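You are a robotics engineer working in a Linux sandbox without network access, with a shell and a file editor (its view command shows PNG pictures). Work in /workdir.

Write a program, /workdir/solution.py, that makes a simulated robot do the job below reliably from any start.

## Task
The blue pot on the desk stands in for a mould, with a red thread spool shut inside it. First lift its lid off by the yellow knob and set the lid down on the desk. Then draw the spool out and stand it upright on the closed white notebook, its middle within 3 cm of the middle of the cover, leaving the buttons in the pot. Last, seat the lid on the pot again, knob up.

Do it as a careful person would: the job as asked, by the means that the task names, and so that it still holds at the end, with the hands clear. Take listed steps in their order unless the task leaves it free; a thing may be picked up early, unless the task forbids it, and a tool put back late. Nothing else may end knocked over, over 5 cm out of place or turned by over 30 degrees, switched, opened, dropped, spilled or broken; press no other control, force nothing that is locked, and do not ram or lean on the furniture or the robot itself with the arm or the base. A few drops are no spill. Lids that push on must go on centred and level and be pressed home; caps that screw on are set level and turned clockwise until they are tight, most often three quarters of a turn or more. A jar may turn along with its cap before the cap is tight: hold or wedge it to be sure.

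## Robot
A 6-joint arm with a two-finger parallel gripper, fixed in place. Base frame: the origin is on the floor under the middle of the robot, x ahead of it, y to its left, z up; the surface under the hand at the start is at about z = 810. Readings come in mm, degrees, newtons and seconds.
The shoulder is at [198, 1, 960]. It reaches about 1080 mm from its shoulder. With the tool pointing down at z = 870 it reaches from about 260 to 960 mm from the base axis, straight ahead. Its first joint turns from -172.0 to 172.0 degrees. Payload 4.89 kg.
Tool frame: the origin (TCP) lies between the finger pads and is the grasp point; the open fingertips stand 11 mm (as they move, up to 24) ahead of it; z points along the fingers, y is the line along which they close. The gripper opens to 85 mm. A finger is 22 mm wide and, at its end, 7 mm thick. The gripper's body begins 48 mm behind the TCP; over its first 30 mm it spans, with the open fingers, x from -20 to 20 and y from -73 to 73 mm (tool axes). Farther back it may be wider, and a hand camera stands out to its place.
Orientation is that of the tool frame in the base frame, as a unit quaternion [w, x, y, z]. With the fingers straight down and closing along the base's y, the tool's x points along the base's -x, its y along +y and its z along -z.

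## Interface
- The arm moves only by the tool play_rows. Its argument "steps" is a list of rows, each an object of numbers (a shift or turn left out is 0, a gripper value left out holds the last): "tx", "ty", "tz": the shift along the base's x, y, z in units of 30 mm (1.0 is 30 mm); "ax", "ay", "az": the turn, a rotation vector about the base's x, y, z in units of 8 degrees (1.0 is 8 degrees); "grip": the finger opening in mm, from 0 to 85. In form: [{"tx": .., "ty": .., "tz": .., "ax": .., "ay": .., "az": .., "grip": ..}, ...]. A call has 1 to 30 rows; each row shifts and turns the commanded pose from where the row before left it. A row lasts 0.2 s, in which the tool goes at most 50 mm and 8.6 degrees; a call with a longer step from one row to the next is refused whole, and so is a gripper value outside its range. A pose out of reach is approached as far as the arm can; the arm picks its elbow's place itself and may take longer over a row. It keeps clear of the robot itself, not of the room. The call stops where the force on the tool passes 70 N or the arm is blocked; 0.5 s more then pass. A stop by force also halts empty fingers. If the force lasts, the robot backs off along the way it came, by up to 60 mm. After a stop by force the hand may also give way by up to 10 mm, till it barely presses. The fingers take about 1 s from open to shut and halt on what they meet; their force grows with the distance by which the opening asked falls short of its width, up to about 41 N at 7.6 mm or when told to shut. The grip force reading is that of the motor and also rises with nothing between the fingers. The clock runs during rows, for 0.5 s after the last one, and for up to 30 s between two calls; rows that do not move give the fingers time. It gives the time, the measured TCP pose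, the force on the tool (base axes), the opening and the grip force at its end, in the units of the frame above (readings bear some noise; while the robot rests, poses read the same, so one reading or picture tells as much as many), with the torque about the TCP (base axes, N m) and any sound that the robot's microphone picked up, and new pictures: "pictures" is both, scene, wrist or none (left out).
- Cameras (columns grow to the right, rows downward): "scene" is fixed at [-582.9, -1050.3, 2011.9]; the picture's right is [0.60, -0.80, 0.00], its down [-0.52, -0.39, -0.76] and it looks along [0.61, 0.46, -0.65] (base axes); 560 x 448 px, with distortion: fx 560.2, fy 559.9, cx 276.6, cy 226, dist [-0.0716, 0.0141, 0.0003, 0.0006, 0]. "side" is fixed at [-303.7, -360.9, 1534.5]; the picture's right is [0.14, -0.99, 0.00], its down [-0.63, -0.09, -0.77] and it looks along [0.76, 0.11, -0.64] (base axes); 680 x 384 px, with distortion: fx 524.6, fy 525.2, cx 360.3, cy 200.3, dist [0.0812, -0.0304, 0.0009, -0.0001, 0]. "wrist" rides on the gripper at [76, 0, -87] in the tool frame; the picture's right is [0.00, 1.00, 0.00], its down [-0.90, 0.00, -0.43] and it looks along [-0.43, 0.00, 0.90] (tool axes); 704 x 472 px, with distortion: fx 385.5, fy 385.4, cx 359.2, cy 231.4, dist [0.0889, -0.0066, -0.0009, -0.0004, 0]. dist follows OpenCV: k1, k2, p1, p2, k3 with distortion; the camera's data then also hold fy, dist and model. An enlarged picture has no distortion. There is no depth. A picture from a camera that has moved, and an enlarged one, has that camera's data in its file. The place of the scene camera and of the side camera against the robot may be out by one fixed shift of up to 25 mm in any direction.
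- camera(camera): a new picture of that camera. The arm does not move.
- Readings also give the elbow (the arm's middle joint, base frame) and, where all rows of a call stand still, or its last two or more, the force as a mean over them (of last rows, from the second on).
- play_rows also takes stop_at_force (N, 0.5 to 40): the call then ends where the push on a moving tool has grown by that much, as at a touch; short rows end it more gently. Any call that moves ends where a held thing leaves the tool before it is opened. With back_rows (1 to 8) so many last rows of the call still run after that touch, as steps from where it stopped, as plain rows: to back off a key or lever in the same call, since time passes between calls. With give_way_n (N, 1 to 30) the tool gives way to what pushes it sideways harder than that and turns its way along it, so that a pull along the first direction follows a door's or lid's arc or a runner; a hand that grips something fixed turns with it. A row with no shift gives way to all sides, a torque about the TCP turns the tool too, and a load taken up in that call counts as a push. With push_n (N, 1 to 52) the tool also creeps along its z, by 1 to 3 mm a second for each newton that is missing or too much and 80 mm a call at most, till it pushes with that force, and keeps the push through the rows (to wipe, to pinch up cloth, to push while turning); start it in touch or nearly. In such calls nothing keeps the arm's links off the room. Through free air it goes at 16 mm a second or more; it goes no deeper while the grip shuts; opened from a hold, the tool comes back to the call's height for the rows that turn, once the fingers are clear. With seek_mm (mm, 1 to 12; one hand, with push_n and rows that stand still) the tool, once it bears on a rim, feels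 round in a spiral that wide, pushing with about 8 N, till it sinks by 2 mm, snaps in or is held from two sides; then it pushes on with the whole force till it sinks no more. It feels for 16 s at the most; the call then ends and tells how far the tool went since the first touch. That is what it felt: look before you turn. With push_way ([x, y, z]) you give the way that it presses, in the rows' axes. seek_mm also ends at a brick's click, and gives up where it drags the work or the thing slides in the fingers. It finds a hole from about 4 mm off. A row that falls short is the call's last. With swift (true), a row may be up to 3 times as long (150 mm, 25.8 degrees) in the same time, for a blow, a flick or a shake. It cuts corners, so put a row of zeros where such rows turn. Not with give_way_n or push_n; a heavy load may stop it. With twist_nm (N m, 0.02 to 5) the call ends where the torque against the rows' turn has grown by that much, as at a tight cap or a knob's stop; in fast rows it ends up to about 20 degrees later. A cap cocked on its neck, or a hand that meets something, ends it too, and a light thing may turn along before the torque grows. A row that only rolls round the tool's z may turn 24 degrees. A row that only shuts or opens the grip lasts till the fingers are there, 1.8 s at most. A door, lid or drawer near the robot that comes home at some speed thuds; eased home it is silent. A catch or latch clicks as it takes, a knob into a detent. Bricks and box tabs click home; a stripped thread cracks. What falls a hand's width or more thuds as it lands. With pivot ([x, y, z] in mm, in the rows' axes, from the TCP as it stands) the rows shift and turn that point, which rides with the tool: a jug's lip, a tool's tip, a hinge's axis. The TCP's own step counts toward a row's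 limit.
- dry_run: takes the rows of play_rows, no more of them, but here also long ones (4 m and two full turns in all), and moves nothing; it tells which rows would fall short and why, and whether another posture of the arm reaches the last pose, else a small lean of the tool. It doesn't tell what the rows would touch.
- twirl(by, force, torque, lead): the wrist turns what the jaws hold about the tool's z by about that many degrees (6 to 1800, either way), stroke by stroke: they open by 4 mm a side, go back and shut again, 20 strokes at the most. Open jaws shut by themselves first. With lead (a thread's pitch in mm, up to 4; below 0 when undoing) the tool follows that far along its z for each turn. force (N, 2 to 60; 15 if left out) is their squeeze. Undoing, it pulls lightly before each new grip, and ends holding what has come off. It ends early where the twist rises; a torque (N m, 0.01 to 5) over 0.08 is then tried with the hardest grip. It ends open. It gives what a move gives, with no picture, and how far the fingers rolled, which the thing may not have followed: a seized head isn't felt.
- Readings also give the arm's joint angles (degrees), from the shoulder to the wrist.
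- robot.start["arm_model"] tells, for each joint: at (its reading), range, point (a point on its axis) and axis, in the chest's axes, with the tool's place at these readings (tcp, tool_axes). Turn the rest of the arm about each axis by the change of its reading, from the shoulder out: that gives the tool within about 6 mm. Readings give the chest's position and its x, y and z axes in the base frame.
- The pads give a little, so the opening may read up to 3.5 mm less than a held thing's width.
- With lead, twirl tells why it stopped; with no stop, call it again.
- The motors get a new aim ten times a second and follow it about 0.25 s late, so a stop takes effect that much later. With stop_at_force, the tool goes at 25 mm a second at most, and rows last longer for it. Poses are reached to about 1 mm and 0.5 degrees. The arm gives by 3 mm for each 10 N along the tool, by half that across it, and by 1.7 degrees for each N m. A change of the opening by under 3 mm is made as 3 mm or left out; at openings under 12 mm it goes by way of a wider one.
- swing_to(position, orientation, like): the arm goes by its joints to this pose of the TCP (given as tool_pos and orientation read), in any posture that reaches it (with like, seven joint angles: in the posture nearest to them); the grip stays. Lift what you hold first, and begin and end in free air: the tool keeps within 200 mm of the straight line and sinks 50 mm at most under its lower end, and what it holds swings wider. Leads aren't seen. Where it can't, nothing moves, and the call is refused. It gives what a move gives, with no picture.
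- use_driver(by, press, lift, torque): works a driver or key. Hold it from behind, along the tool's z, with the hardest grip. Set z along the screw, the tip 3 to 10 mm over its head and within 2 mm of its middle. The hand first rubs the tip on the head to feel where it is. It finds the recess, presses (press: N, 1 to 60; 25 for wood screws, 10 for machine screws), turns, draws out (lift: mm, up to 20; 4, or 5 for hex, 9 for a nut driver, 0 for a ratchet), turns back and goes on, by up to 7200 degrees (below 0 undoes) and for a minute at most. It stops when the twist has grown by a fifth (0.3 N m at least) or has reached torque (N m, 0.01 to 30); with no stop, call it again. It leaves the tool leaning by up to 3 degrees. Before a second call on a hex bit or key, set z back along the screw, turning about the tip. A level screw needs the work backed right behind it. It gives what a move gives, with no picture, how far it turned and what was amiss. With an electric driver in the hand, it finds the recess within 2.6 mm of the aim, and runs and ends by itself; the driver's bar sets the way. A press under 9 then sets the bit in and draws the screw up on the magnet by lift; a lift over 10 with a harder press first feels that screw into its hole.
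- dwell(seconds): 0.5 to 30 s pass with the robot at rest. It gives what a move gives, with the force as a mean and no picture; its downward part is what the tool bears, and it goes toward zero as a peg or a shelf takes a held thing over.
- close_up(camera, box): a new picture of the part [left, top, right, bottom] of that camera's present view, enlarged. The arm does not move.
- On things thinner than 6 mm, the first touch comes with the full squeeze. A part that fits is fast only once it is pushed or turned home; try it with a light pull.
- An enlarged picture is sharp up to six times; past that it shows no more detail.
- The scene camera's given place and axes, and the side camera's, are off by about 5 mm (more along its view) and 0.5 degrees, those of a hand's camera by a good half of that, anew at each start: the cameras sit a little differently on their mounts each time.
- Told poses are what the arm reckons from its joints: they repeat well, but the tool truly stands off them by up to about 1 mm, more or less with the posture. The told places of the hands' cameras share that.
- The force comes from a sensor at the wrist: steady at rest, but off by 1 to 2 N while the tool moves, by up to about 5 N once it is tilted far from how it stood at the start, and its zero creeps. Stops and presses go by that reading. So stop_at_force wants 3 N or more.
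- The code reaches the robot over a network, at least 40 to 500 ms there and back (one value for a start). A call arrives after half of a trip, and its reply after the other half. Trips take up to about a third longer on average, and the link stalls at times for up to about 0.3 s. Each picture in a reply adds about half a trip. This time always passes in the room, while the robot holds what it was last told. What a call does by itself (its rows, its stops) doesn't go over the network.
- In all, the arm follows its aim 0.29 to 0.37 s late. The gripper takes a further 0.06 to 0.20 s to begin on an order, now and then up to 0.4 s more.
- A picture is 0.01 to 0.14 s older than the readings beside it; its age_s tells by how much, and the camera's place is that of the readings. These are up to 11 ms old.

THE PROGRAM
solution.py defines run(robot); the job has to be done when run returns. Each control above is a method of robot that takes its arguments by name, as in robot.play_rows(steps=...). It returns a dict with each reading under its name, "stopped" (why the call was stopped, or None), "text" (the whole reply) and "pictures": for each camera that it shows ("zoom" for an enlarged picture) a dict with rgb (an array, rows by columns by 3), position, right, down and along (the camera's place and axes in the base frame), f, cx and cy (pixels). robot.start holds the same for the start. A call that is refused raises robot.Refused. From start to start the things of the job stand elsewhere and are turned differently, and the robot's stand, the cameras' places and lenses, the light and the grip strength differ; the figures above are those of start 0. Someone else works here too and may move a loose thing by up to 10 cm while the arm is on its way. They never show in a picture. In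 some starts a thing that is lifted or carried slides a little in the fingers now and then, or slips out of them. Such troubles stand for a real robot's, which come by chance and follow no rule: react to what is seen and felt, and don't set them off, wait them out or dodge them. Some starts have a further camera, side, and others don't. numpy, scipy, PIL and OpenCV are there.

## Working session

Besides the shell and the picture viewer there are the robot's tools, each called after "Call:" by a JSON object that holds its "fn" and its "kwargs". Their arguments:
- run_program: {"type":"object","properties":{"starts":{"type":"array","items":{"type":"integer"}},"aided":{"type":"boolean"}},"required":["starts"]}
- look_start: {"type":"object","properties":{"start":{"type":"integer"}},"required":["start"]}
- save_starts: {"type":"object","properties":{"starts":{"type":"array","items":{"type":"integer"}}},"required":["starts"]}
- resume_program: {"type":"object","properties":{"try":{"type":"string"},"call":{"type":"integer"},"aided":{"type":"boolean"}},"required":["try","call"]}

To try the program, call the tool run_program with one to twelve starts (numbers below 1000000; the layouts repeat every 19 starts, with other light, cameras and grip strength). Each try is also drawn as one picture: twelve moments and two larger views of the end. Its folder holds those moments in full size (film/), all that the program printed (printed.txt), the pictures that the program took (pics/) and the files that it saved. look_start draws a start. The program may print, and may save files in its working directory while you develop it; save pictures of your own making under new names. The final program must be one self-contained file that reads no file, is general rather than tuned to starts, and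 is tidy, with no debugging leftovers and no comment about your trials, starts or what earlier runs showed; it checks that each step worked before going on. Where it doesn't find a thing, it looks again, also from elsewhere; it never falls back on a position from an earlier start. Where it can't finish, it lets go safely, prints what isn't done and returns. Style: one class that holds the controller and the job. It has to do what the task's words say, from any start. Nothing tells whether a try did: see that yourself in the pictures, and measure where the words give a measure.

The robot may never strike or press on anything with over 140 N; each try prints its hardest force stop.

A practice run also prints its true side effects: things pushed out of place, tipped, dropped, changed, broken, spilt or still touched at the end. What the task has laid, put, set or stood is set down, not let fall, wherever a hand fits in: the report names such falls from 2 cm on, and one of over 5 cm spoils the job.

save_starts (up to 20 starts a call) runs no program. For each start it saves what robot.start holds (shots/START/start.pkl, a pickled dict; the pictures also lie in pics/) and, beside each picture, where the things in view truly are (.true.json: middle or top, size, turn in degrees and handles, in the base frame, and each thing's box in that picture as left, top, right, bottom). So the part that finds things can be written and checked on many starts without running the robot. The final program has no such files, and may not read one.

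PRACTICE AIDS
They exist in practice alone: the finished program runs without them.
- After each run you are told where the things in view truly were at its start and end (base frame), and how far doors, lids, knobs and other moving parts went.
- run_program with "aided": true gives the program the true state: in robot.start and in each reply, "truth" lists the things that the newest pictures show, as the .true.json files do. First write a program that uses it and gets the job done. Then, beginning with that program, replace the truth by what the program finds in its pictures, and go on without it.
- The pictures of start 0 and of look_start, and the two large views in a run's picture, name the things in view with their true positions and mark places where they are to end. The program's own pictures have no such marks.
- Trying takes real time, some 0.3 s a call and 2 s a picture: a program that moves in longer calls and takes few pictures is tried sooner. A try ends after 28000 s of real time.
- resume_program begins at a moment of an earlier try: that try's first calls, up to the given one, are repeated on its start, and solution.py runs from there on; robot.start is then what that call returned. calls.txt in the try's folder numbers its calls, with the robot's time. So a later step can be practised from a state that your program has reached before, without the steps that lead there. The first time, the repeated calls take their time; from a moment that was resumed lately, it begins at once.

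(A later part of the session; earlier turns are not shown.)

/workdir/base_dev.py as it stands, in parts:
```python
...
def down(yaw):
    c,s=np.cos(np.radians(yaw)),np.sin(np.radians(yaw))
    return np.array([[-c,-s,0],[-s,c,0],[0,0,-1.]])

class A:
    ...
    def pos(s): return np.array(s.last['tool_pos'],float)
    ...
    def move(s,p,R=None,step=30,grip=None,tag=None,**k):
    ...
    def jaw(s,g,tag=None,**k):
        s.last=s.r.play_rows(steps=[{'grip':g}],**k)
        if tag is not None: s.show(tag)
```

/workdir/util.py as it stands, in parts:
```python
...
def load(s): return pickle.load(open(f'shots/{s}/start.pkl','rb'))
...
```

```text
pinch t=44.3 [514.8, -390.8, 878.0] Fz=-0.4 g=28.1/17.5   
lift0 t=45.7 [514.8, -390.6, 889.8] Fz=-0.7 g=28.1/17.3  [('thread spool', [514.0, -391.0, 850.0], -135.0, 1)] 
lift1 t=47.5 [514.4, -390.3, 1030.6] Fz=-0.5 g=28.1/17.8  [('thread spool', [514.0, -390.0, 990.0], -135.0, 1)] 
book0 t=49.3 [467.1, -279.7, 1029.5] Fz=-0.1 g=28.1/17.5  [('thread spool', [467.0, -280.0, 990.0], -148.0, 1)] 
book1 t=51.1 [467.2, -279.7, 904.6] Fz=-0.2 g=28.1/17.6  [('thread spool', [467.0, -280.0, 865.0], -148.0, 1)] 
book2 t=52.9 [467.1, -280.7, 894.5] Fz=-0.2 g=26.0/0.1 stopped in row 5: the held thing left the too [('thread spool', [468.0, -278.0, 852.0], -145.0, 9)] 
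open t=54.4 [467.1, -280.6, 894.4] Fz=-0.3 g=45.2/0.1  [('thread spool', [471.0, -275.0, 850.0], -145.0, 0)] 
book3 t=56.3 [466.9, -280.5, 1045.9] Fz=0.0 g=45.2/0.1   
pot4 t=58.1 [515.5, -392.5, 1045.4] Fz=-0.2 g=45.2/0.2   
lid0 t=61.5 [787.7, -168.9, 1045.2] Fz=-0.2 g=45.2/0.1   
lid1 t=63.3 [787.9, -169.4, 900.2] Fz=0.1 g=45.2/0.1  [('pot lid', [739.0, -223.0, 835.0], -139.0, 0)] 
lid2 t=64.7 [739.9, -224.7, 870.6] Fz=11.8 g=46.0/1.4  [('pot lid', [715.0, -253.0, 834.0], -140.0, 1)] 
lid3 t=68.2 [739.5, -224.0, 1024.9] Fz=-0.6 g=0.0/17.7   
lid4 t=71.0 [516.0, -392.2, 1025.0] Fz=0.2 g=0.0/17.3   
lid5 t=74.5 [515.5, -392.1, 975.3] Fz=0.5 g=0.0/17.1   
end t=77.6 [515.4, -391.7, 1044.9] Fz=-0.5 g=50.4/0.0

start 17: the program ran to its end; ended at 90 s after 40 calls; force stops 0; side effects: thread red was dropped, not set down; picture: runs/007_start17/film.png
truly, at the start (base frame, mm): pot lid middle [412.0, 740.0, 960.0], turned 0.0 degrees; wall desk top top [100.0, 675.0, 810.0], turned 0.0 degrees; notebook middle [368.0, 628.0, 819.0], turned 68.0 degrees; pot middle [412.0, 740.0, 875.0], turned 0.0 degrees; swab box lid middle [185.0, 528.0, 837.0], turned -12.0 degrees; swab box middle [185.0, 528.0, 822.0], turned -12.0 degrees; short used cotton swab middle [-85.0, 527.0, 812.0], turned 19.0 degrees; mid-length used cotton swab middle [-60.0, 583.0, 812.0], turned 116.0 degrees; lip balm middle [166.0, 638.0, 817.0], turned -12.0 degrees; short used cotton swab middle [-141.0, 603.0, 812.0], turned 28.0 degrees
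truly, at the end (base frame, mm): pot lid middle [-28.0, 814.0, 835.0], turned -2.0 degrees; wall desk top top [100.0, 675.0, 810.0], turned 0.0 degrees; thread spool middle [286.0, 630.0, 850.0], turned -12.0 degrees; notebook middle [368.0, 628.0, 819.0], turned 68.0 degrees; pot middle [412.0, 740.0, 875.0], turned 0.0 degrees; crumpled tissue middle [555.0, 656.0, 957.0], turned 10.0 degrees; crumpled tissue middle [581.0, 725.0, 945.0], turned -26.0 degrees; crumpled tissue middle [556.0, 690.0, 904.0], turned 4.0 degrees; spare button middle [436.0, 740.0, 816.0], turned 0.0 degrees; spare button middle [414.0, 716.0, 816.0], turned 59.0 degrees; spare button middle [411.0, 764.0, 816.0], turned 20.0 degrees; spare button middle [388.0, 739.0, 816.0], turned 40.0 degrees; desk bin middle [568.0, 687.0, 882.0], turned 8.0 degrees; notebook cover middle [369.0, 630.0, 828.0], turned to -0.0 degrees (shut 0.0, open 170.0); crumpled tissue middle [567.0, 686.0, 847.0], turned 0.0 degrees; remote plus key middle [383.0, 543.0, 829.0], slid to -0.0 (shut 0.0, open 2.0)
truly, parts that move: remote power key slides from 0 (shut) to 2 (open) mm: -0 at the start, -0 to -0 on the way, -0 at the end; remote minus key slides from 0 (shut) to 2 (open) mm: -0 at the start, -0 to -0 on the way, -0 at the end; left desk drawer slides from 0 (shut) to 290 (open) mm: 0 at the start, 0 to 0 on the way, 0 at the end; notebook cover turns from 0 (shut) to 170 (open) degrees: -0 at the start, -0 to -0 on the way, -0 at the end; remote plus key slides from 0 (shut) to 2 (open) mm: -0 at the start, -0 to -0 on the way, -0 at the end; right desk drawer slides from 0 (shut) to 290 (open) mm: 0 at the start, 0 to 0 on the way, 0 at the end
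=8.9 [191.6, 609.5, 1044.7] Fz=0.5 g=85.2/0.1   
cal0 t=11.8 [411.7, 739.6, 1044.2] Fz=0.5 g=85.2/0.1   
cal1 t=16.8 [411.9, 739.6, 1044.2] Fz=0.4 g=85.2/0.0   
cal2 t=19.8 [411.8, 739.7, 1044.4] Fz=0.6 g=85.2/0.1   
cal3 t=21.0 [411.5, 739.8, 1004.7] Fz=0.5 g=45.2/0.0   
atknob t=22.0 [411.6, 739.4, 988.8] Fz=0.4 g=45.2/0.0   
shut t=23.6 [411.6, 739.4, 988.9] Fz=0.5 g=22.4/29.1   
lidup t=25.2 [411.5, 739.6, 1024.4] Fz=-0.3 g=22.4/28.3  [('pot lid', [412.0, 740.0, 996.0], 0.0, 0)] 
lidover t=28.5 [60.0, 774.7, 1024.2] Fz=0.3 g=22.4/28.7  [('pot lid', [60.0, 775.0, 995.0], 0.0, 0)] 
lidlow t=30.3 [59.7, 774.5, 874.6] Fz=1.1 g=21.6/1.3  [('pot lid', [60.0, 776.0, 835.0], -1.0, 0)] 
liddown t=31.4 [59.7, 774.5, 874.5] Fz=1.5 g=20.4/28.3 stopped in row 3: the force on the tool chang  
lidleft t=35.1 [59.8, 774.4, 1045.0] Fz=0.0 g=50.0/0.1   
pot0 t=38.4 [411.5, 739.8, 1044.5] Fz=0.7 g=50.0/0.0  [('thread spool', [412.0, 740.0, 839.0], 0.0, 0)] 
pot1 t=39.8 [411.6, 740.0, 980.1] Fz=0.4 g=34.0/0.0   
    [[414.0, 717.0, 816.0], [389.0, 739.0, 816.0], [436.0, 740.0, 816.0], [411.0, 764.0, 816.0]]
pot2 t=41.2 [411.5, 739.9, 899.4] Fz=0.1 g=34.0/0.0   
pot3 t=44.2 [412.0, 739.9, 879.2] Fz=2.7 g=34.0/0.0   
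pinch t=46.1 [411.7, 739.6, 877.7] Fz=0.4 g=28.0/16.2   
lift0 t=47.5 [411.8, 739.8, 889.6] Fz=0.2 g=28.0/16.0  [('thread spool', [412.0, 740.0, 850.0], 0.0, 0)] 
lift1 t=50.0 [411.8, 739.1, 1029.9] Fz=-0.3 g=27.6/14.9  [('thread spool', [412.0, 739.0, 989.0], 1.0, 0)] 
book0 t=51.8 [367.0, 627.6, 1029.4] Fz=0.1 g=27.6/15.2  [('thread spool', [367.0, 628.0, 988.0], -11.0, 0)] 
book1 t=52.5 [367.2, 627.7, 1023.8] Fz=0.5 g=25.6/0.0 stopped in row 1: the held thing left the too [('thread spool', [273.0, 628.0, 853.0], -10.0, 24)] 
book2 t=64.1 [367.0, 628.1, 873.6] Fz=0.4 g=25.6/0.0  [('thread spool', [286.0, 630.0, 850.0], -12.0, 0)] 
open t=65.5 [367.0, 628.1, 873.6] Fz=0.7 g=44.8/0.0   
book3 t=67.6 [367.0, 628.0, 1043.4] Fz=0.2 g=44.8/0.0   
pot4 t=69.4 [411.2, 740.1, 1043.4] Fz=0.7 g=44.4/0.0   
lid0 t=72.6 [59.6, 775.4, 1043.5] Fz=0.6 g=44.4/0.0   
lid1 t=74.4 [59.7, 776.3, 898.7] Fz=0.4 g=44.4/0.1  [('pot lid', [9.0, 796.0, 835.0], -1.0, 0)] 
lid2 t=75.8 [8.8, 796.2, 862.1] Fz=0.4 g=44.4/0.1  [('pot lid', [-28.0, 814.0, 835.0], -2.0, 0)] 
lid3 t=79.3 [8.7, 796.0, 1023.2] Fz=-0.2 g=0.0/23.1   
lid4 t=83.0 [412.3, 739.4, 1023.0] Fz=0.3 g=0.0/23.1   
lid5 t=86.5 [412.4, 739.9, 973.3] Fz=0.3 g=0.0/23.1   
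end t=89.7 [412.4, 740.1, 1042.7] Fz=-0.1 g=49.6/0.0
```

```bash
cd /workdir && cp solution.py aided1.py && grep -n "" runs/007_start17/calls.txt | sed -n 24,30p; cat base_dev.py > solution.py; cat >> solution.py <<'E'
def run(robot):
    a=A(robot); yaw=90
    a.move([330,630,960],down(yaw),grip=60,pictures='wrist')
    T={t['name']:t for t in a.last['truth']}
    k=T['thread spool']['centre']
    a.move([k[0],k[1],920]); a.move([k[0],k[1],866],step=10)
    a.jaw(0,tag='g')
    a.move([k[0],k[1],880],step=10)
    a.move([368,628,880],tag='over')
    a.move([368,628,855],step=3,stop_at_force=3,tag='dn')
    a.jaw(60); a.move([368,628,1000])
E
```

```text
24:24 51.8 s play_rows
25:25 52.5 s play_rows
26:26 59.3 s play_rows
27:27 64.1 s play_rows
28:28 65.5 s play_rows
29:29 67.6 s play_rows
30:30 69.4 s play_rows
```

Call:
{"fn": "resume_program", "kwargs": {"try": "007_start17", "call": 26, "aided": true}}

```text
start 17: the program ran to its end; ended at 73 s after 9 calls; force stops 0; side effects: none; picture: runs/008_start17/film.png
truly, at the start (base frame, mm): pot lid middle [412.0, 740.0, 960.0], turned 0.0 degrees; wall desk top top [100.0, 675.0, 810.0], turned 0.0 degrees; notebook middle [368.0, 628.0, 819.0], turned 68.0 degrees; pot middle [412.0, 740.0, 875.0], turned 0.0 degrees; swab box lid middle [185.0, 528.0, 837.0], turned -12.0 degrees; swab box middle [185.0, 528.0, 822.0], turned -12.0 degrees; short used cotton swab middle [-85.0, 527.0, 812.0], turned 19.0 degrees; mid-length used cotton swab middle [-60.0, 583.0, 812.0], turned 116.0 degrees; lip balm middle [166.0, 638.0, 817.0], turned -12.0 degrees; short used cotton swab middle [-141.0, 603.0, 812.0], turned 28.0 degrees
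truly, at the end (base frame, mm): pot lid middle [60.0, 776.0, 835.0], turned -1.0 degrees; wall desk top top [100.0, 675.0, 810.0], turned 0.0 degrees; thread spool middle [368.0, 628.0, 850.0], turned -11.0 degrees; notebook middle [368.0, 628.0, 819.0], turned 68.0 degrees; pot middle [412.0, 740.0, 875.0], turned 0.0 degrees; notebook cover middle [369.0, 630.0, 828.0], turned to -0.0 degrees (shut 0.0, open 170.0); remote plus key middle [383.0, 543.0, 829.0], slid to -0.0 (shut 0.0, open 2.0); remote power key middle [360.0, 538.0, 829.0], slid to -0.0 (shut 0.0, open 2.0); crumpled tissue middle [555.0, 656.0, 957.0], turned 10.0 degrees; remote minus key middle [378.0, 522.0, 829.0], slid to -0.0 (shut 0.0, open 2.0); remote control middle [368.0, 536.0, 819.0], turned 75.0 degrees; crumpled tissue middle [556.0, 690.0, 904.0], turned 4.0 degrees; crumpled tissue middle [581.0, 725.0, 945.0], turned -26.0 degrees; desk bin middle [568.0, 687.0, 882.0], turned 8.0 degrees; crumpled tissue middle [567.0, 686.0, 847.0], turned 0.0 degrees; swab box lid middle [185.0, 528.0, 837.0], turned -12.0 degrees
truly, parts that move: remote power key slides from 0 (shut) to 2 (open) mm: -0 at the start, -0 to -0 on the way, -0 at the end; remote minus key slides from 0 (shut) to 2 (open) mm: -0 at the start, -0 to -0 on the way, -0 at the end; left desk drawer slides from 0 (shut) to 290 (open) mm: 0 at the start, 0 to 0 on the way, 0 at the end; notebook cover turns from 0 (shut) to 170 (open) degrees: -0 at the start, -0 to -0 on the way, -0 at the end; remote plus key slides from 0 (shut) to 2 (open) mm: -0 at the start, -0 to -0 on the way, -0 at the end; right desk drawer slides from 0 (shut) to 290 (open) mm: 0 at the start, 0 to 0 on the way, 0 at the end
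g [286.1, 629.7, 866.4] [-0.2  0.  -0.2] F [0.4, -0.2, 0.8] T [0.03, 0.04, 0.01] g 27.2 29.1  
over [367.8, 628.2, 880.7] [-0.1  0.1 -0.2] F [0.2, -0.2, 0.2] T [0.04, 0.01, 0.01] g 27.2 28.9  
dn [368.0, 628.2, 866.4] [-0.2  0.  -0.2] F [0.2, -0.3, 1.3] T [0.07, 0.04, 0.01] g 27.2 28.7 stopped in row 7: the force on
```

```bash
cd /workdir && cat base_dev.py > solution.py; cat >> solution.py <<'E'
def run(robot):
    a=A(robot); f=open('out.txt','w')
    def sp():
        a.last=robot.play_rows(steps=[{}],pictures='wrist')
        T={t['name']:t for t in a.last['truth']}
        return T.get('thread spool'),T.get('notebook')
    t,n=sp(); c=np.array(n['centre']); ang=np.radians(n['yaw']+90); L=np.array([np.cos(ang),np.sin(ang),0])
    cfg=[(7,26),(7,0),(25,0),(4,26)]
    for i in range(32):
        ov,g=cfg[i%4]
        if t is None or t['tilt']>10 or t['centre'][2]<845: print('lost',t,file=f); break
        k=np.array(t['centre']); z=871+24.4-ov
        a.move([k[0],k[1],915],grip=45); a.move([k[0],k[1],z],step=15)
        a.jaw(g); g0=(a.last['grip_width'],a.last['gripper_force']); rec=[]
        out=False
        for p in [[k[0],k[1],z+15],[*(c+40*L)[:2],z+15],[*(c-40*L)[:2],z+15],[*c[:2],z+15],[*c[:2],z+8]]:
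            t0=a.last['clock']; a.move(p,step=20); rec.append((round(a.last['clock']-t0,1),a.last['grip_width'],round(a.last['gripper_force'])))
            if a.last['stopped']: out=True; break
        t,_=sp()
        rel=None if t is None else (np.round(np.array(t['centre'])-a.pos()+[0,0,z-850]).tolist(),t['tilt'])
        print(i,ov,g,g0,'OUT' if out else '',rel,rec,file=f,flush=True)
        if not out: a.move([*c[:2],z-5],step=3,stop_at_force=3)
        a.jaw(45); a.move([*a.cp[:2],930]); t,_=sp()
E
```

```text
(no output)
```

Call:
{"fn": "resume_program", "kwargs": {"try": "007_start11", "call": 28, "aided": true}}

```text
start 11: the program ran to its end; ended at 565 s after 412 calls; force stops 0; side effects: none; picture: runs/009_start11/film.png
truly, at the start (base frame, mm): pot lid middle [515.0, -390.0, 960.0], turned -135.0 degrees; wall desk top top [689.0, -124.0, 810.0], turned -135.0 degrees; notebook middle [467.0, -279.0, 819.0], turned -67.0 degrees; pot middle [515.0, -390.0, 875.0], turned -135.0 degrees; swab box lid middle [525.0, -80.0, 837.0], turned -147.0 degrees; lip balm middle [617.0, -144.0, 817.0], turned -147.0 degrees; notebook cover middle [468.0, -282.0, 828.0], turned to -0.0 degrees (shut 0.0, open 170.0); swab box middle [525.0, -80.0, 822.0], turned -147.0 degrees; remote power key middle [409.0, -211.0, 829.0], slid to -0.0 (shut 0.0, open 2.0); remote plus key middle [396.0, -230.0, 829.0], slid to -0.0 (shut 0.0, open 2.0); remote minus key middle [385.0, -212.0, 829.0], slid to -0.0 (shut 0.0, open 2.0); remote control middle [402.0, -215.0, 819.0], turned -60.0 degrees; crumpled tissue middle [354.0, -432.0, 957.0], turned -125.0 degrees; crumpled tissue middle [378.0, -457.0, 904.0], turned -131.0 degrees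; crumpled tissue middle [385.0, -499.0, 945.0], turned -161.0 degrees; desk bin middle [367.0, -463.0, 882.0], turned -127.0 degrees
truly, at the end (base frame, mm): pot lid middle [787.0, -166.0, 835.0], turned -135.0 degrees; wall desk top top [689.0, -124.0, 810.0], turned -135.0 degrees; thread spool middle [454.0, -280.0, 850.0], turned -138.0 degrees; notebook middle [467.0, -280.0, 819.0], turned -67.0 degrees; pot middle [515.0, -390.0, 875.0], turned -135.0 degrees; notebook cover middle [468.0, -282.0, 828.0], turned to -0.0 degrees (shut 0.0, open 170.0); remote plus key middle [396.0, -230.0, 829.0], slid to -0.0 (shut 0.0, open 2.0); remote power key middle [409.0, -211.0, 829.0], slid to -0.0 (shut 0.0, open 2.0); remote minus key middle [385.0, -212.0, 829.0], slid to -0.0 (shut 0.0, open 2.0); remote control middle [402.0, -215.0, 819.0], turned -60.0 degrees; crumpled tissue middle [354.0, -432.0, 957.0], turned -125.0 degrees; crumpled tissue middle [378.0, -457.0, 904.0], turned -131.0 degrees; desk bin middle [367.0, -463.0, 882.0], turned -127.0 degrees; crumpled tissue middle [367.0, -461.0, 847.0], turned -135.0 degrees; crumpled tissue middle [385.0, -499.0, 945.0], turned -161.0 degrees; right desk drawer middle [431.0, -266.0, 707.0], slid to 0.0 (shut 0.0, open 290.0)
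truly, parts that move: notebook cover turns from 0 (shut) to 170 (open) degrees: -0 at the start, -0 to -0 on the way, -0 at the end; remote power key slides from 0 (shut) to 2 (open) mm: -0 at the start, -0 to -0 on the way, -0 at the end; remote plus key slides from 0 (shut) to 2 (open) mm: -0 at the start, -0 to -0 on the way, -0 at the end; remote minus key slides from 0 (shut) to 2 (open) mm: -0 at the start, -0 to -0 on the way, -0 at the end; right desk drawer slides from 0 (shut) to 290 (open) mm: 0 at the start, 0 to 0 on the way, 0 at the end; light switch turns from -5 (shut) to 5 (open) degrees: 5 at the start, 5 to 5 on the way, 5 at the end; left desk drawer slides from 0 (shut) to 290 (open) mm: 0 at the start, 0 to 0 on the way, 0 at the end
```

```bash
cd /workdir && cut -c1-170 runs/009_start11/out.txt | sed 's/, /,/g'
```

```text
0 7 26 (27.7,17.1)  ([1.0,0.0,0.0],0) [(0.9,27.7,1),(1.3,27.7,38),(1.8,27.7,38),(1.3,27.7,37),(1.0,27.7,38)]
1 7 0 (27.7,38.6)  ([0.0,1.0,-0.0],0) [(0.9,27.7,39),(1.2,27.7,38),(1.7,27.7,39),(1.3,27.7,39),(1.0,27.7,39)]
2 25 0 (27.1,39.5)  ([-1.0,2.0,1.0],0) [(0.9,27.1,18),(1.2,27.1,38),(1.7,27.1,38),(1.3,27.1,39),(1.0,27.1,39)]
3 4 26 (27.7,17.8)  ([-1.0,1.0,0.0],0) [(1.0,27.7,18),(1.3,27.7,17),(1.8,27.7,17),(1.3,27.7,18),(1.0,27.7,18)]
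4 7 26 (27.7,16.9)  ([-1.0,1.0,-0.0],0) [(1.0,27.7,17),(1.1,27.7,17),(1.8,27.7,18),(1.3,27.7,17),(1.0,27.7,17)]
5 7 0 (27.7,38.7)  ([-2.0,3.0,0.0],0) [(0.9,27.7,39),(1.1,27.7,39),(1.8,27.7,39),(1.3,27.7,39),(0.9,27.7,40)]
6 25 0 (27.1,39.2)  ([-2.0,2.0,-4.0],0) [(1.0,27.1,38),(1.4,27.1,39),(1.8,27.1,39),(1.3,27.1,39),(0.9,27.1,39)]
7 4 26 (27.7,17.8) OUT ([-16.0,0.0,-15.0],0) [(1.0,27.7,17),(1.3,27.7,18),(1.8,27.7,17),(1.2,26.4,0)]
8 7 26 (28.1,18.9)  ([-2.0,2.0,0.0],0) [(0.9,28.1,19),(1.4,28.1,18),(1.8,28.1,19),(1.3,28.1,19),(1.0,28.1,18)]
9 7 0 (28.1,38.9)  ([-2.0,3.0,0.0],0) [(0.9,28.1,39),(1.4,27.7,39),(1.7,27.7,39),(1.3,27.7,38),(1.0,27.7,39)]
10 25 0 (27.1,38.8)  ([-3.0,3.0,-0.0],0) [(0.9,27.1,39),(1.3,27.1,38),(1.8,27.1,38),(1.3,27.1,39),(1.0,27.1,39)]
11 4 26 (27.7,17.0)  ([-2.0,4.0,1.0],0) [(1.0,27.7,17),(1.3,27.7,17),(1.8,27.7,17),(1.3,27.7,17),(0.9,27.7,16)]
12 7 26 (27.7,17.2)  ([-3.0,4.0,0.0],0) [(0.9,27.7,17),(1.3,27.7,17),(1.8,27.7,17),(1.3,27.7,17),(1.0,27.7,17)]
13 7 0 (27.7,39.3)  ([-3.0,4.0,-0.0],1) [(1.0,27.7,39),(1.3,27.7,39),(1.7,27.7,39),(1.5,27.7,38),(0.9,27.7,39)]
14 25 0 (27.1,38.3)  ([-4.0,5.0,1.0],0) [(0.9,27.1,39),(1.4,27.1,39),(1.7,27.1,38),(1.4,27.1,39),(0.9,27.1,38)]
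15 4 26 (27.7,17.1)  ([-4.0,5.0,-0.0],0) [(0.9,27.7,17),(1.4,27.7,17),(1.7,27.7,17),(1.3,27.7,18),(1.0,27.7,17)]
16 7 26 (27.7,16.9)  ([-4.0,5.0,1.0],0) [(1.0,27.7,16),(1.3,27.7,17),(1.7,27.7,16),(1.4,27.7,18),(0.9,27.7,17)]
17 7 0 (27.7,38.8)  ([-5.0,6.0,-0.0],0) [(1.0,27.7,39),(1.3,27.7,19),(1.7,27.7,38),(1.4,27.7,38),(0.9,27.7,39)]
18 25 0 (27.1,38.5)  ([-5.0,6.0,-0.0],0) [(1.0,27.1,39),(1.3,27.1,39),(1.7,27.1,39),(1.4,27.1,39),(0.9,27.1,38)]
19 4 26 (27.7,17.7)  ([-5.0,5.0,0.0],0) [(1.0,27.7,18),(1.3,27.7,17),(1.7,27.7,17),(1.4,27.7,18),(0.9,27.7,17)]
20 7 26 (27.7,17.1)  ([-6.0,7.0,0.0],0) [(0.9,27.7,17),(1.4,27.7,17),(1.7,27.7,17),(1.3,27.7,17),(1.0,27.7,17)]
21 7 0 (27.7,38.4)  ([-6.0,6.0,0.0],0) [(0.9,27.7,38),(1.4,27.7,38),(1.7,27.7,38),(1.3,27.7,39),(1.0,27.7,39)]
22 25 0 (27.1,39.1)  ([-6.0,6.0,1.0],0) [(0.9,27.1,39),(1.4,27.1,39),(1.7,27.1,39),(1.3,27.1,38),(1.0,27.1,38)]
23 4 26 (27.7,17.3)  ([-6.0,7.0,0.0],0) [(0.9,27.7,18),(1.5,27.7,17),(1.7,27.7,18),(1.4,27.7,17),(0.9,27.7,17)]
24 7 26 (27.7,17.1)  ([-6.0,7.0,0.0],1) [(1.6,27.7,17),(1.3,27.7,17),(1.8,27.7,17),(1.3,27.7,17),(1.0,27.7,17)]
25 7 0 (27.7,38.2)  ([-6.0,7.0,0.0],0) [(1.0,27.7,2),(1.3,27.7,39),(1.7,27.7,38),(1.4,27.7,38),(0.9,27.7,39)]
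26 25 0 (27.1,39.3)  ([-8.0,8.0,0.0],0) [(0.9,27.1,39),(1.4,27.1,38),(1.7,27.1,39),(1.3,27.1,38),(1.0,27.1,39)]
27 4 26 (27.7,17.8)  ([-7.0,8.0,0.0],0) [(1.0,27.7,17),(1.3,27.7,18),(1.8,27.7,17),(1.3,27.7,17),(0.9,27.7,18)]
28 7 26 (27.7,17.2)  ([-8.0,8.0,0.0],0) [(1.0,27.7,17),(1.3,27.7,17),(1.8,27.7,16),(1.4,27.7,17),(0.9,27.7,17)]
29 7 0 (27.7,39.0)  ([-7.0,8.0,0.0],0) [(0.9,27.7,38),(1.4,27.7,39),(1.7,27.7,39),(1.3,27.7,39),(1.0,27.7,39)]
30 25 0 (27.1,38.5)  ([-7.0,8.0,0.0],0) [(0.9,27.1,39),(1.3,27.1,39),(1.8,27.1,40),(1.3,27.1,39),(1.0,27.1,39)]
31 4 26 (27.7,17.5) OUT ([18.0,25.0,-15.0],0) [(1.0,27.7,18),(1.3,27.7,18),(1.9,26.4,0)]
```

```bash
cd /workdir && cat > logs.py <<'E'
import pickle,glob,numpy as np,cv2
def log(s,run='007'):
    return {e['tag']:e for e in pickle.load(open(f'runs/{run}_start{s}/log.pkl','rb'))}
STARTS=[0,1,2,3,4,5,7,8,11,13,16,17]
def tr(e): return {t['name']:t for t in (e['truth'] or [])}
def sheet(ims,cols,w=640,out='v.png',g=1.0):
    o=[]
    for im in ims:
        h=int(w*472/704); sc=min(w/im.shape[1],h/im.shape[0]); im=cv2.resize(im,None,fx=sc,fy=sc,interpolation=cv2.INTER_AREA if sc<1 else cv2.INTER_CUBIC)
        c=np.zeros((h,w,3),np.uint8); c[:min(h,im.shape[0]),:min(w,im.shape[1])]=im[:h,:w]; o.append((255*(c/255.)**g).astype(np.uint8))
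    while len(o)%cols: o.append(np.zeros_like(o[0]))
    cv2.imwrite(out,np.vstack([np.hstack(o[i:i+cols]) for i in range(0,len(o),cols)])[:,:,::-1])
E
python - <<'E'
from logs import *
sheet([log(s)[t]['pics']['wrist']['rgb'] for s,t in [(0,'survey0'),(0,'survey1'),(0,'book3'),(1,'book1'),(1,'book3'),(17,'book3'),(5,'pot1'),(13,'survey1'),(17,'survey1')]],3)
E
```

```text
(no output)
```

View /workdir/v.png

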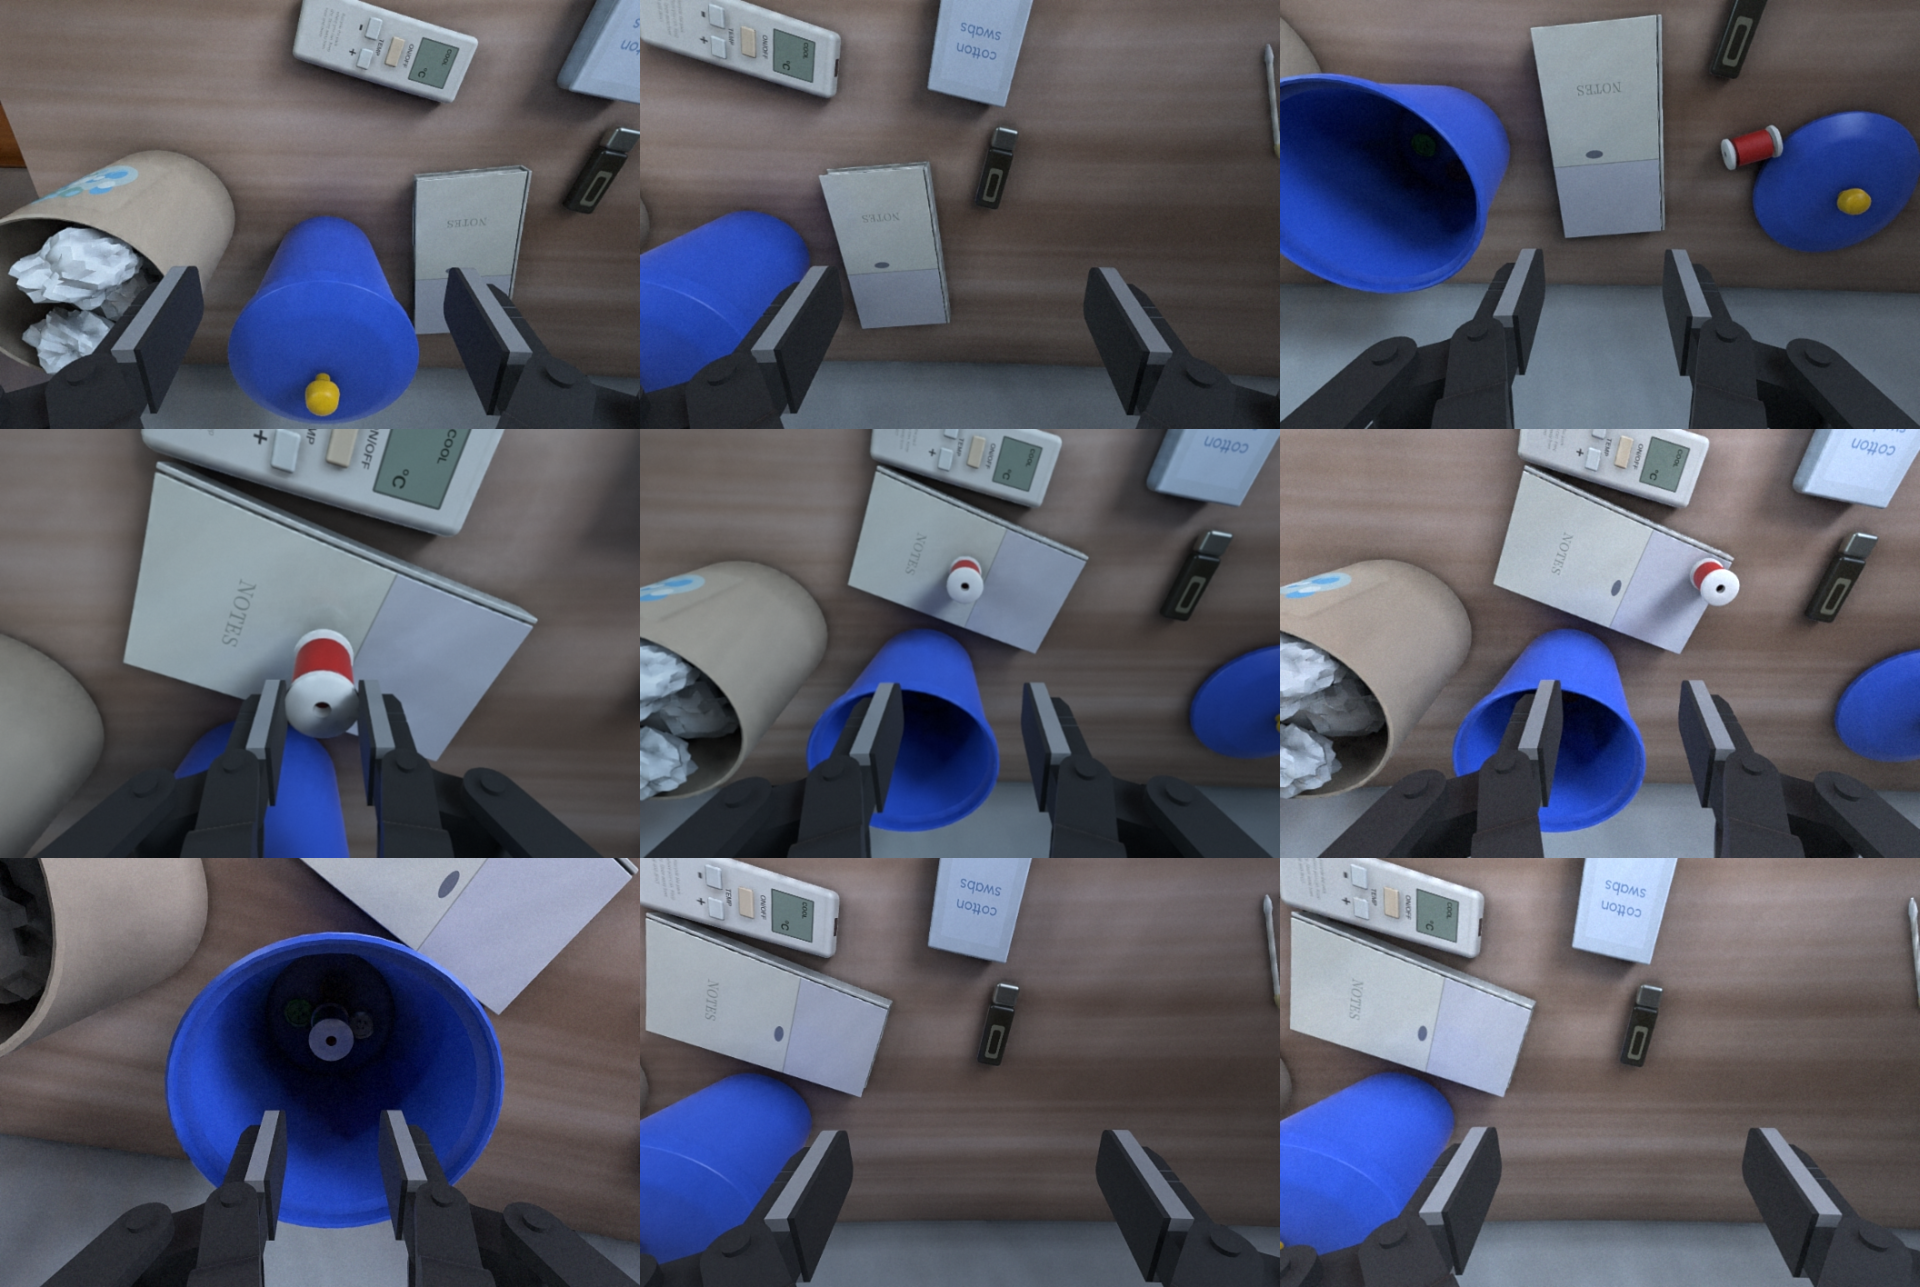

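```bash
cd /workdir; ls; cat util.py logs.py base_dev.py; cat aided1.py
```

```text
aided1.py
base_dev.py
logs.py
m_scene.png
m_side.png
m_wrist.png
mont.py
pics
runs
sheet.py
shots
solution.py
start0
summ.py
util.py
v.png
import pickle,json,glob,cv2,numpy as np
def load(s): return pickle.load(open(f'shots/{s}/start.pkl','rb'))
def truth(s):
    seen={}
    for f in glob.glob(f'shots/{s}/pics/*.true.json'):
        for t in json.load(open(f))['things']: seen.setdefault(t['name'],t)
    return seen
def desk(s):
    t=truth(s)['wall desk top']; a=np.radians(t['yaw'])
    R=np.array([[np.cos(a),-np.sin(a),0],[np.sin(a),np.cos(a),0],[0,0,1]])
    return np.array([t['top'][0],t['top'][1],0.]),R
def K(p): return np.array([[p['f'],0,p['cx']],[0,p.get('fy',p['f']),p['cy']],[0,0,1.]])
def proj(p,X):
    X=np.atleast_2d(X).astype(float)
    R=np.array([p['right'],p['down'],p['along']])
    c=(X-p['position'])@R.T
    return cv2.projectPoints(c,np.zeros(3),np.zeros(3),K(p),np.array(p.get('dist',np.zeros(5)),float))[0][:,0]
def ray(p,uv):
    n=cv2.undistortPoints(np.array(uv,float).reshape(-1,1,2),K(p),np.array(p.get('dist',np.zeros(5)),float))[:,0]
    R=np.array([p['right'],p['down'],p['along']])
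    d=np.c_[n,np.ones(len(n))]@R
    return d/np.linalg.norm(d,axis=1)[:,None]
def loadpic(path):
    p=json.load(open(path.replace('.png','.json')))
    for k in ['position','right','down','along','dist']:
        if k in p: p[k]=np.array(p[k],float)
    p['rgb']=cv2.imread(path)[:,:,::-1].copy()
    return p
import pickle,glob,numpy as np,cv2
def log(s,run='007'):
    return {e['tag']:e for e in pickle.load(open(f'runs/{run}_start{s}/log.pkl','rb'))}
STARTS=[0,1,2,3,4,5,7,8,11,13,16,17]
def tr(e): return {t['name']:t for t in (e['truth'] or [])}
def sheet(ims,cols,w=640,out='v.png',g=1.0):
    o=[]
    for im in ims:
        h=int(w*472/704); sc=min(w/im.shape[1],h/im.shape[0]); im=cv2.resize(im,None,fx=sc,fy=sc,interpolation=cv2.INTER_AREA if sc<1 else cv2.INTER_CUBIC)
        c=np.zeros((h,w,3),np.uint8); c[:min(h,im.shape[0]),:min(w,im.shape[1])]=im[:h,:w]; o.append((255*(c/255.)**g).astype(np.uint8))
    while len(o)%cols: o.append(np.zeros_like(o[0]))
    cv2.imwrite(out,np.vstack([np.hstack(o[i:i+cols]) for i in range(0,len(o),cols)])[:,:,::-1])
import numpy as np, cv2, json
from scipy.spatial.transform import Rotation as Rot

def down(yaw):
    c,s=np.cos(np.radians(yaw)),np.sin(np.radians(yaw))
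    return np.array([[-c,-s,0],[-s,c,0],[0,0,-1.]])

class A:
    def __init__(s,robot):
        s.r=robot; s.last=robot.start; s.grip=85; s.cp=s.pos(); s.cR=s.R(); s.quiet=False
    def pos(s): return np.array(s.last['tool_pos'],float)
    def R(s):
        w,x,y,z=s.last['orientation']; return Rot.from_quat([x,y,z,w]).as_matrix()
    def show(s,tag):
        l=s.last
        print(tag,l['tool_pos'],np.round(np.degrees(Rot.from_matrix(s.R()@s.cR.T).as_rotvec()),1),'F',l['ft_force'],'T',l['wrist_torque'],'g',l['grip_width'],l['gripper_force'],(l['stopped'] or '')[:30],[x for x in l['text'].split('\n') if x.split(':')[0] not in l] or '')
    def move(s,p,R=None,step=30,grip=None,tag=None,**k):
        p=np.array(p,float); d=p-s.cp
        rv=np.zeros(3) if R is None else np.degrees(Rot.from_matrix(R@s.cR.T).as_rotvec())
        n=int(max(1,np.ceil(np.linalg.norm(d)/step),np.ceil(np.linalg.norm(rv)/8)))
        row=dict(zip(['tx','ty','tz','ax','ay','az'],[float(x) for x in np.r_[d/30/n,rv/8/n]]))
        if grip is not None: row['grip']=grip
        rows=[row]*n
        while rows:
            s.last=s.r.play_rows(steps=rows[:30],**k); rows=rows[30:]
            if s.last['stopped']: break
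        if s.last['stopped'] and d@d>0:
            s.cp=s.cp+d*((s.pos()-s.cp)@d)/(d@d)
        else: s.cp=p
        if R is not None: s.cR=R
        if tag is not None: s.show(tag)
    def jaw(s,g,tag=None,**k):
        s.last=s.r.play_rows(steps=[{'grip':g}],**k)
        if tag is not None: s.show(tag)
import numpy as np, cv2, json
from scipy.spatial.transform import Rotation as Rot

def down(yaw):
    c,s=np.cos(np.radians(yaw)),np.sin(np.radians(yaw))
    return np.array([[-c,-s,0],[-s,c,0],[0,0,-1.]])

class A:
    def __init__(s,robot):
        s.r=robot; s.last=robot.start; s.grip=85; s.cp=s.pos(); s.cR=s.R(); s.quiet=False
    def pos(s): return np.array(s.last['tool_pos'],float)
    def R(s):
        w,x,y,z=s.last['orientation']; return Rot.from_quat([x,y,z,w]).as_matrix()
    def show(s,tag):
        l=s.last
        print(tag,l['tool_pos'],np.round(np.degrees(Rot.from_matrix(s.R()@s.cR.T).as_rotvec()),1),'F',l['ft_force'],'T',l['wrist_torque'],'g',l['grip_width'],l['gripper_force'],(l['stopped'] or '')[:30],[x for x in l['text'].split('\n') if x.split(':')[0] not in l] or '')
    def move(s,p,R=None,step=30,grip=None,tag=None,**k):
        p=np.array(p,float); d=p-s.cp
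        rv=np.zeros(3) if R is None else np.degrees(Rot.from_matrix(R@s.cR.T).as_rotvec())
        n=int(max(1,np.ceil(np.linalg.norm(d)/step),np.ceil(np.linalg.norm(rv)/8)))
        row=dict(zip(['tx','ty','tz','ax','ay','az'],[float(x) for x in np.r_[d/30/n,rv/8/n]]))
        if grip is not None: row['grip']=grip
        rows=[row]*n
        while rows:
            s.last=s.r.play_rows(steps=rows[:30],**k); rows=rows[30:]
            if s.last['stopped']: break
        if s.last['stopped'] and d@d>0:
            s.cp=s.cp+d*((s.pos()-s.cp)@d)/(d@d)
        else: s.cp=p
        if R is not None: s.cR=R
        if tag is not None: s.show(tag)
    def jaw(s,g,tag=None,**k):
        s.last=s.r.play_rows(steps=[{'grip':g}],**k)
        if tag is not None: s.show(tag)
class B(A):
    T={}
    def upd(s,tag=''):
        out=[]
        for t in s.last.get('truth',[]):
            n=t['name']
            if n in('crumpled tissue','spare button') or 'swab' in n or 'key' in n or 'centre' not in t: 
                s.T[n]=t; continue
            o=s.T.get(n)
            if o is None and n=='thread spool' or o is not None and (np.abs(np.subtract(o['centre'],t['centre'])).max()>1.5 or abs(o.get('tilt',0)-t.get('tilt',0))>2):
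                out.append((n,t['centre'],t.get('yaw'),t.get('tilt')))
            s.T[n]=t
        l=s.last
        print(f"{tag} t={l['clock']} {l['tool_pos']} Fz={l['ft_force'][2]} g={l['grip_width']}/{l['gripper_force']}",(l['stopped'] or '')[:45],out or '',[x for x in l['text'].split('\n') if x.split(':')[0] not in l] or '')
        s.log.append({'tag':tag,'truth':l.get('truth'),**{k:l[k] for k in('tool_pos','orientation','grip_width','clock')},'pics':l.get('pictures')})
    def go(s,p,yaw,tag,pic='wrist',**k):
        s.move(p,down(yaw),pictures=pic,**k); s.upd(tag)
def run(robot):
    import pickle
    a=B(robot); a.T={}; a.log=[]; a.upd('start'); T=a.T
    d=T['wall desk top']; yaw=d['yaw']+90
    u=np.array([np.cos(np.radians(d['yaw'])),np.sin(np.radians(d['yaw'])),0]); v=np.array([-u[1],u[0],0]); o=np.array([*d['top'][:2],0])
    Z=lambda p,z:np.array([p[0],p[1],z])
    knob=lambda:np.array(T['pot lid']['handles'][0])
    a.move(Z(a.pos(),1045),down(yaw))
    a.go(Z(knob()-v*130,1045),yaw,'survey0')
    a.go(Z(knob()-v*130-u*220,1045),yaw,'survey1')
    a.go(Z(knob(),1045),yaw-80,'cal0')
    a.go(Z(knob(),1045),yaw+80,'cal1')
    a.go(Z(knob(),1045),yaw,'cal2')
    a.go(Z(knob(),1005),yaw,'cal3',grip=45)
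    k=knob()
    a.go(Z(k,989),yaw,'atknob')
    a.jaw(0,pictures='wrist'); a.upd('shut')
    a.go(Z(k,1025),yaw,'lidup',step=10)
    s=o+u*(-40)+v*100
    a.go(Z(s,1025),yaw,'lidover')
    a.go(Z(s,875),yaw,'lidlow',pic='none')
    a.go(Z(s,850),yaw,'liddown',pic='none',step=3,stop_at_force=4)
    a.jaw(50)
    a.go(Z(s,1045),yaw,'lidleft')
    a.go(Z(T['pot']['centre'],1045),yaw,'pot0')
    y2=T['pot']['yaw']+90+13
    a.go(Z(T['pot']['centre'],980),y2,'pot1',grip=34)
    print('   ',[t['centre'] for t in a.last['truth'] if t['name']=='spare button'])
    k=np.array(T['thread spool']['centre'])
    a.go(Z(k,900),y2,'pot2')
    a.move(Z(k,884),step=5)
    a.go(Z(k,878.5),y2,'pot3',step=2)
    a.jaw(26,pictures='wrist'); a.upd('pinch')
    a.go(Z(k,890),y2,'lift0',step=5)
    a.go(Z(k,1030),y2,'lift1')
    if a.last['grip_width']>27:
        n=T['notebook']['centre']
        w=np.array(T['pot']['centre'])-n; y3=np.degrees(np.arctan2(w[1],w[0]))
        y3=yaw+np.clip((y3-yaw+180)%360-180,-90,90)
        a.go(Z(n,1030),yaw,'book0')
        n=T['notebook']['centre']
        a.go(Z(n,905),yaw,'book1')
        a.go(Z(n,875),yaw,'book2',step=3,stop_at_force=3)
        a.jaw(45,pictures='wrist'); a.upd('open')
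        a.go(Z(n,1045),yaw,'book3')
    else: a.jaw(45)
    a.go(Z(T['pot']['centre'],1045),yaw,'pot4')
    a.go(Z(knob(),1045),yaw,'lid0')
    a.go(Z(knob(),900),yaw,'lid1')
    k=knob()
    a.go(k+[0,0,14],yaw,'lid2',pic='none')
    a.jaw(0)
    a.go(Z(k,1025),yaw,'lid3')
    p=T['pot']['centre']
    a.go(Z(p,1025),yaw,'lid4')
    p=T['pot']['centre']
    a.move(Z(p,1000))
    a.go(Z(p,975),yaw,'lid5',step=3,stop_at_force=5)
    a.jaw(50)
    a.go(Z(p,1045),yaw,'end')
    pickle.dump(a.log,open('log.pkl','wb'))
```

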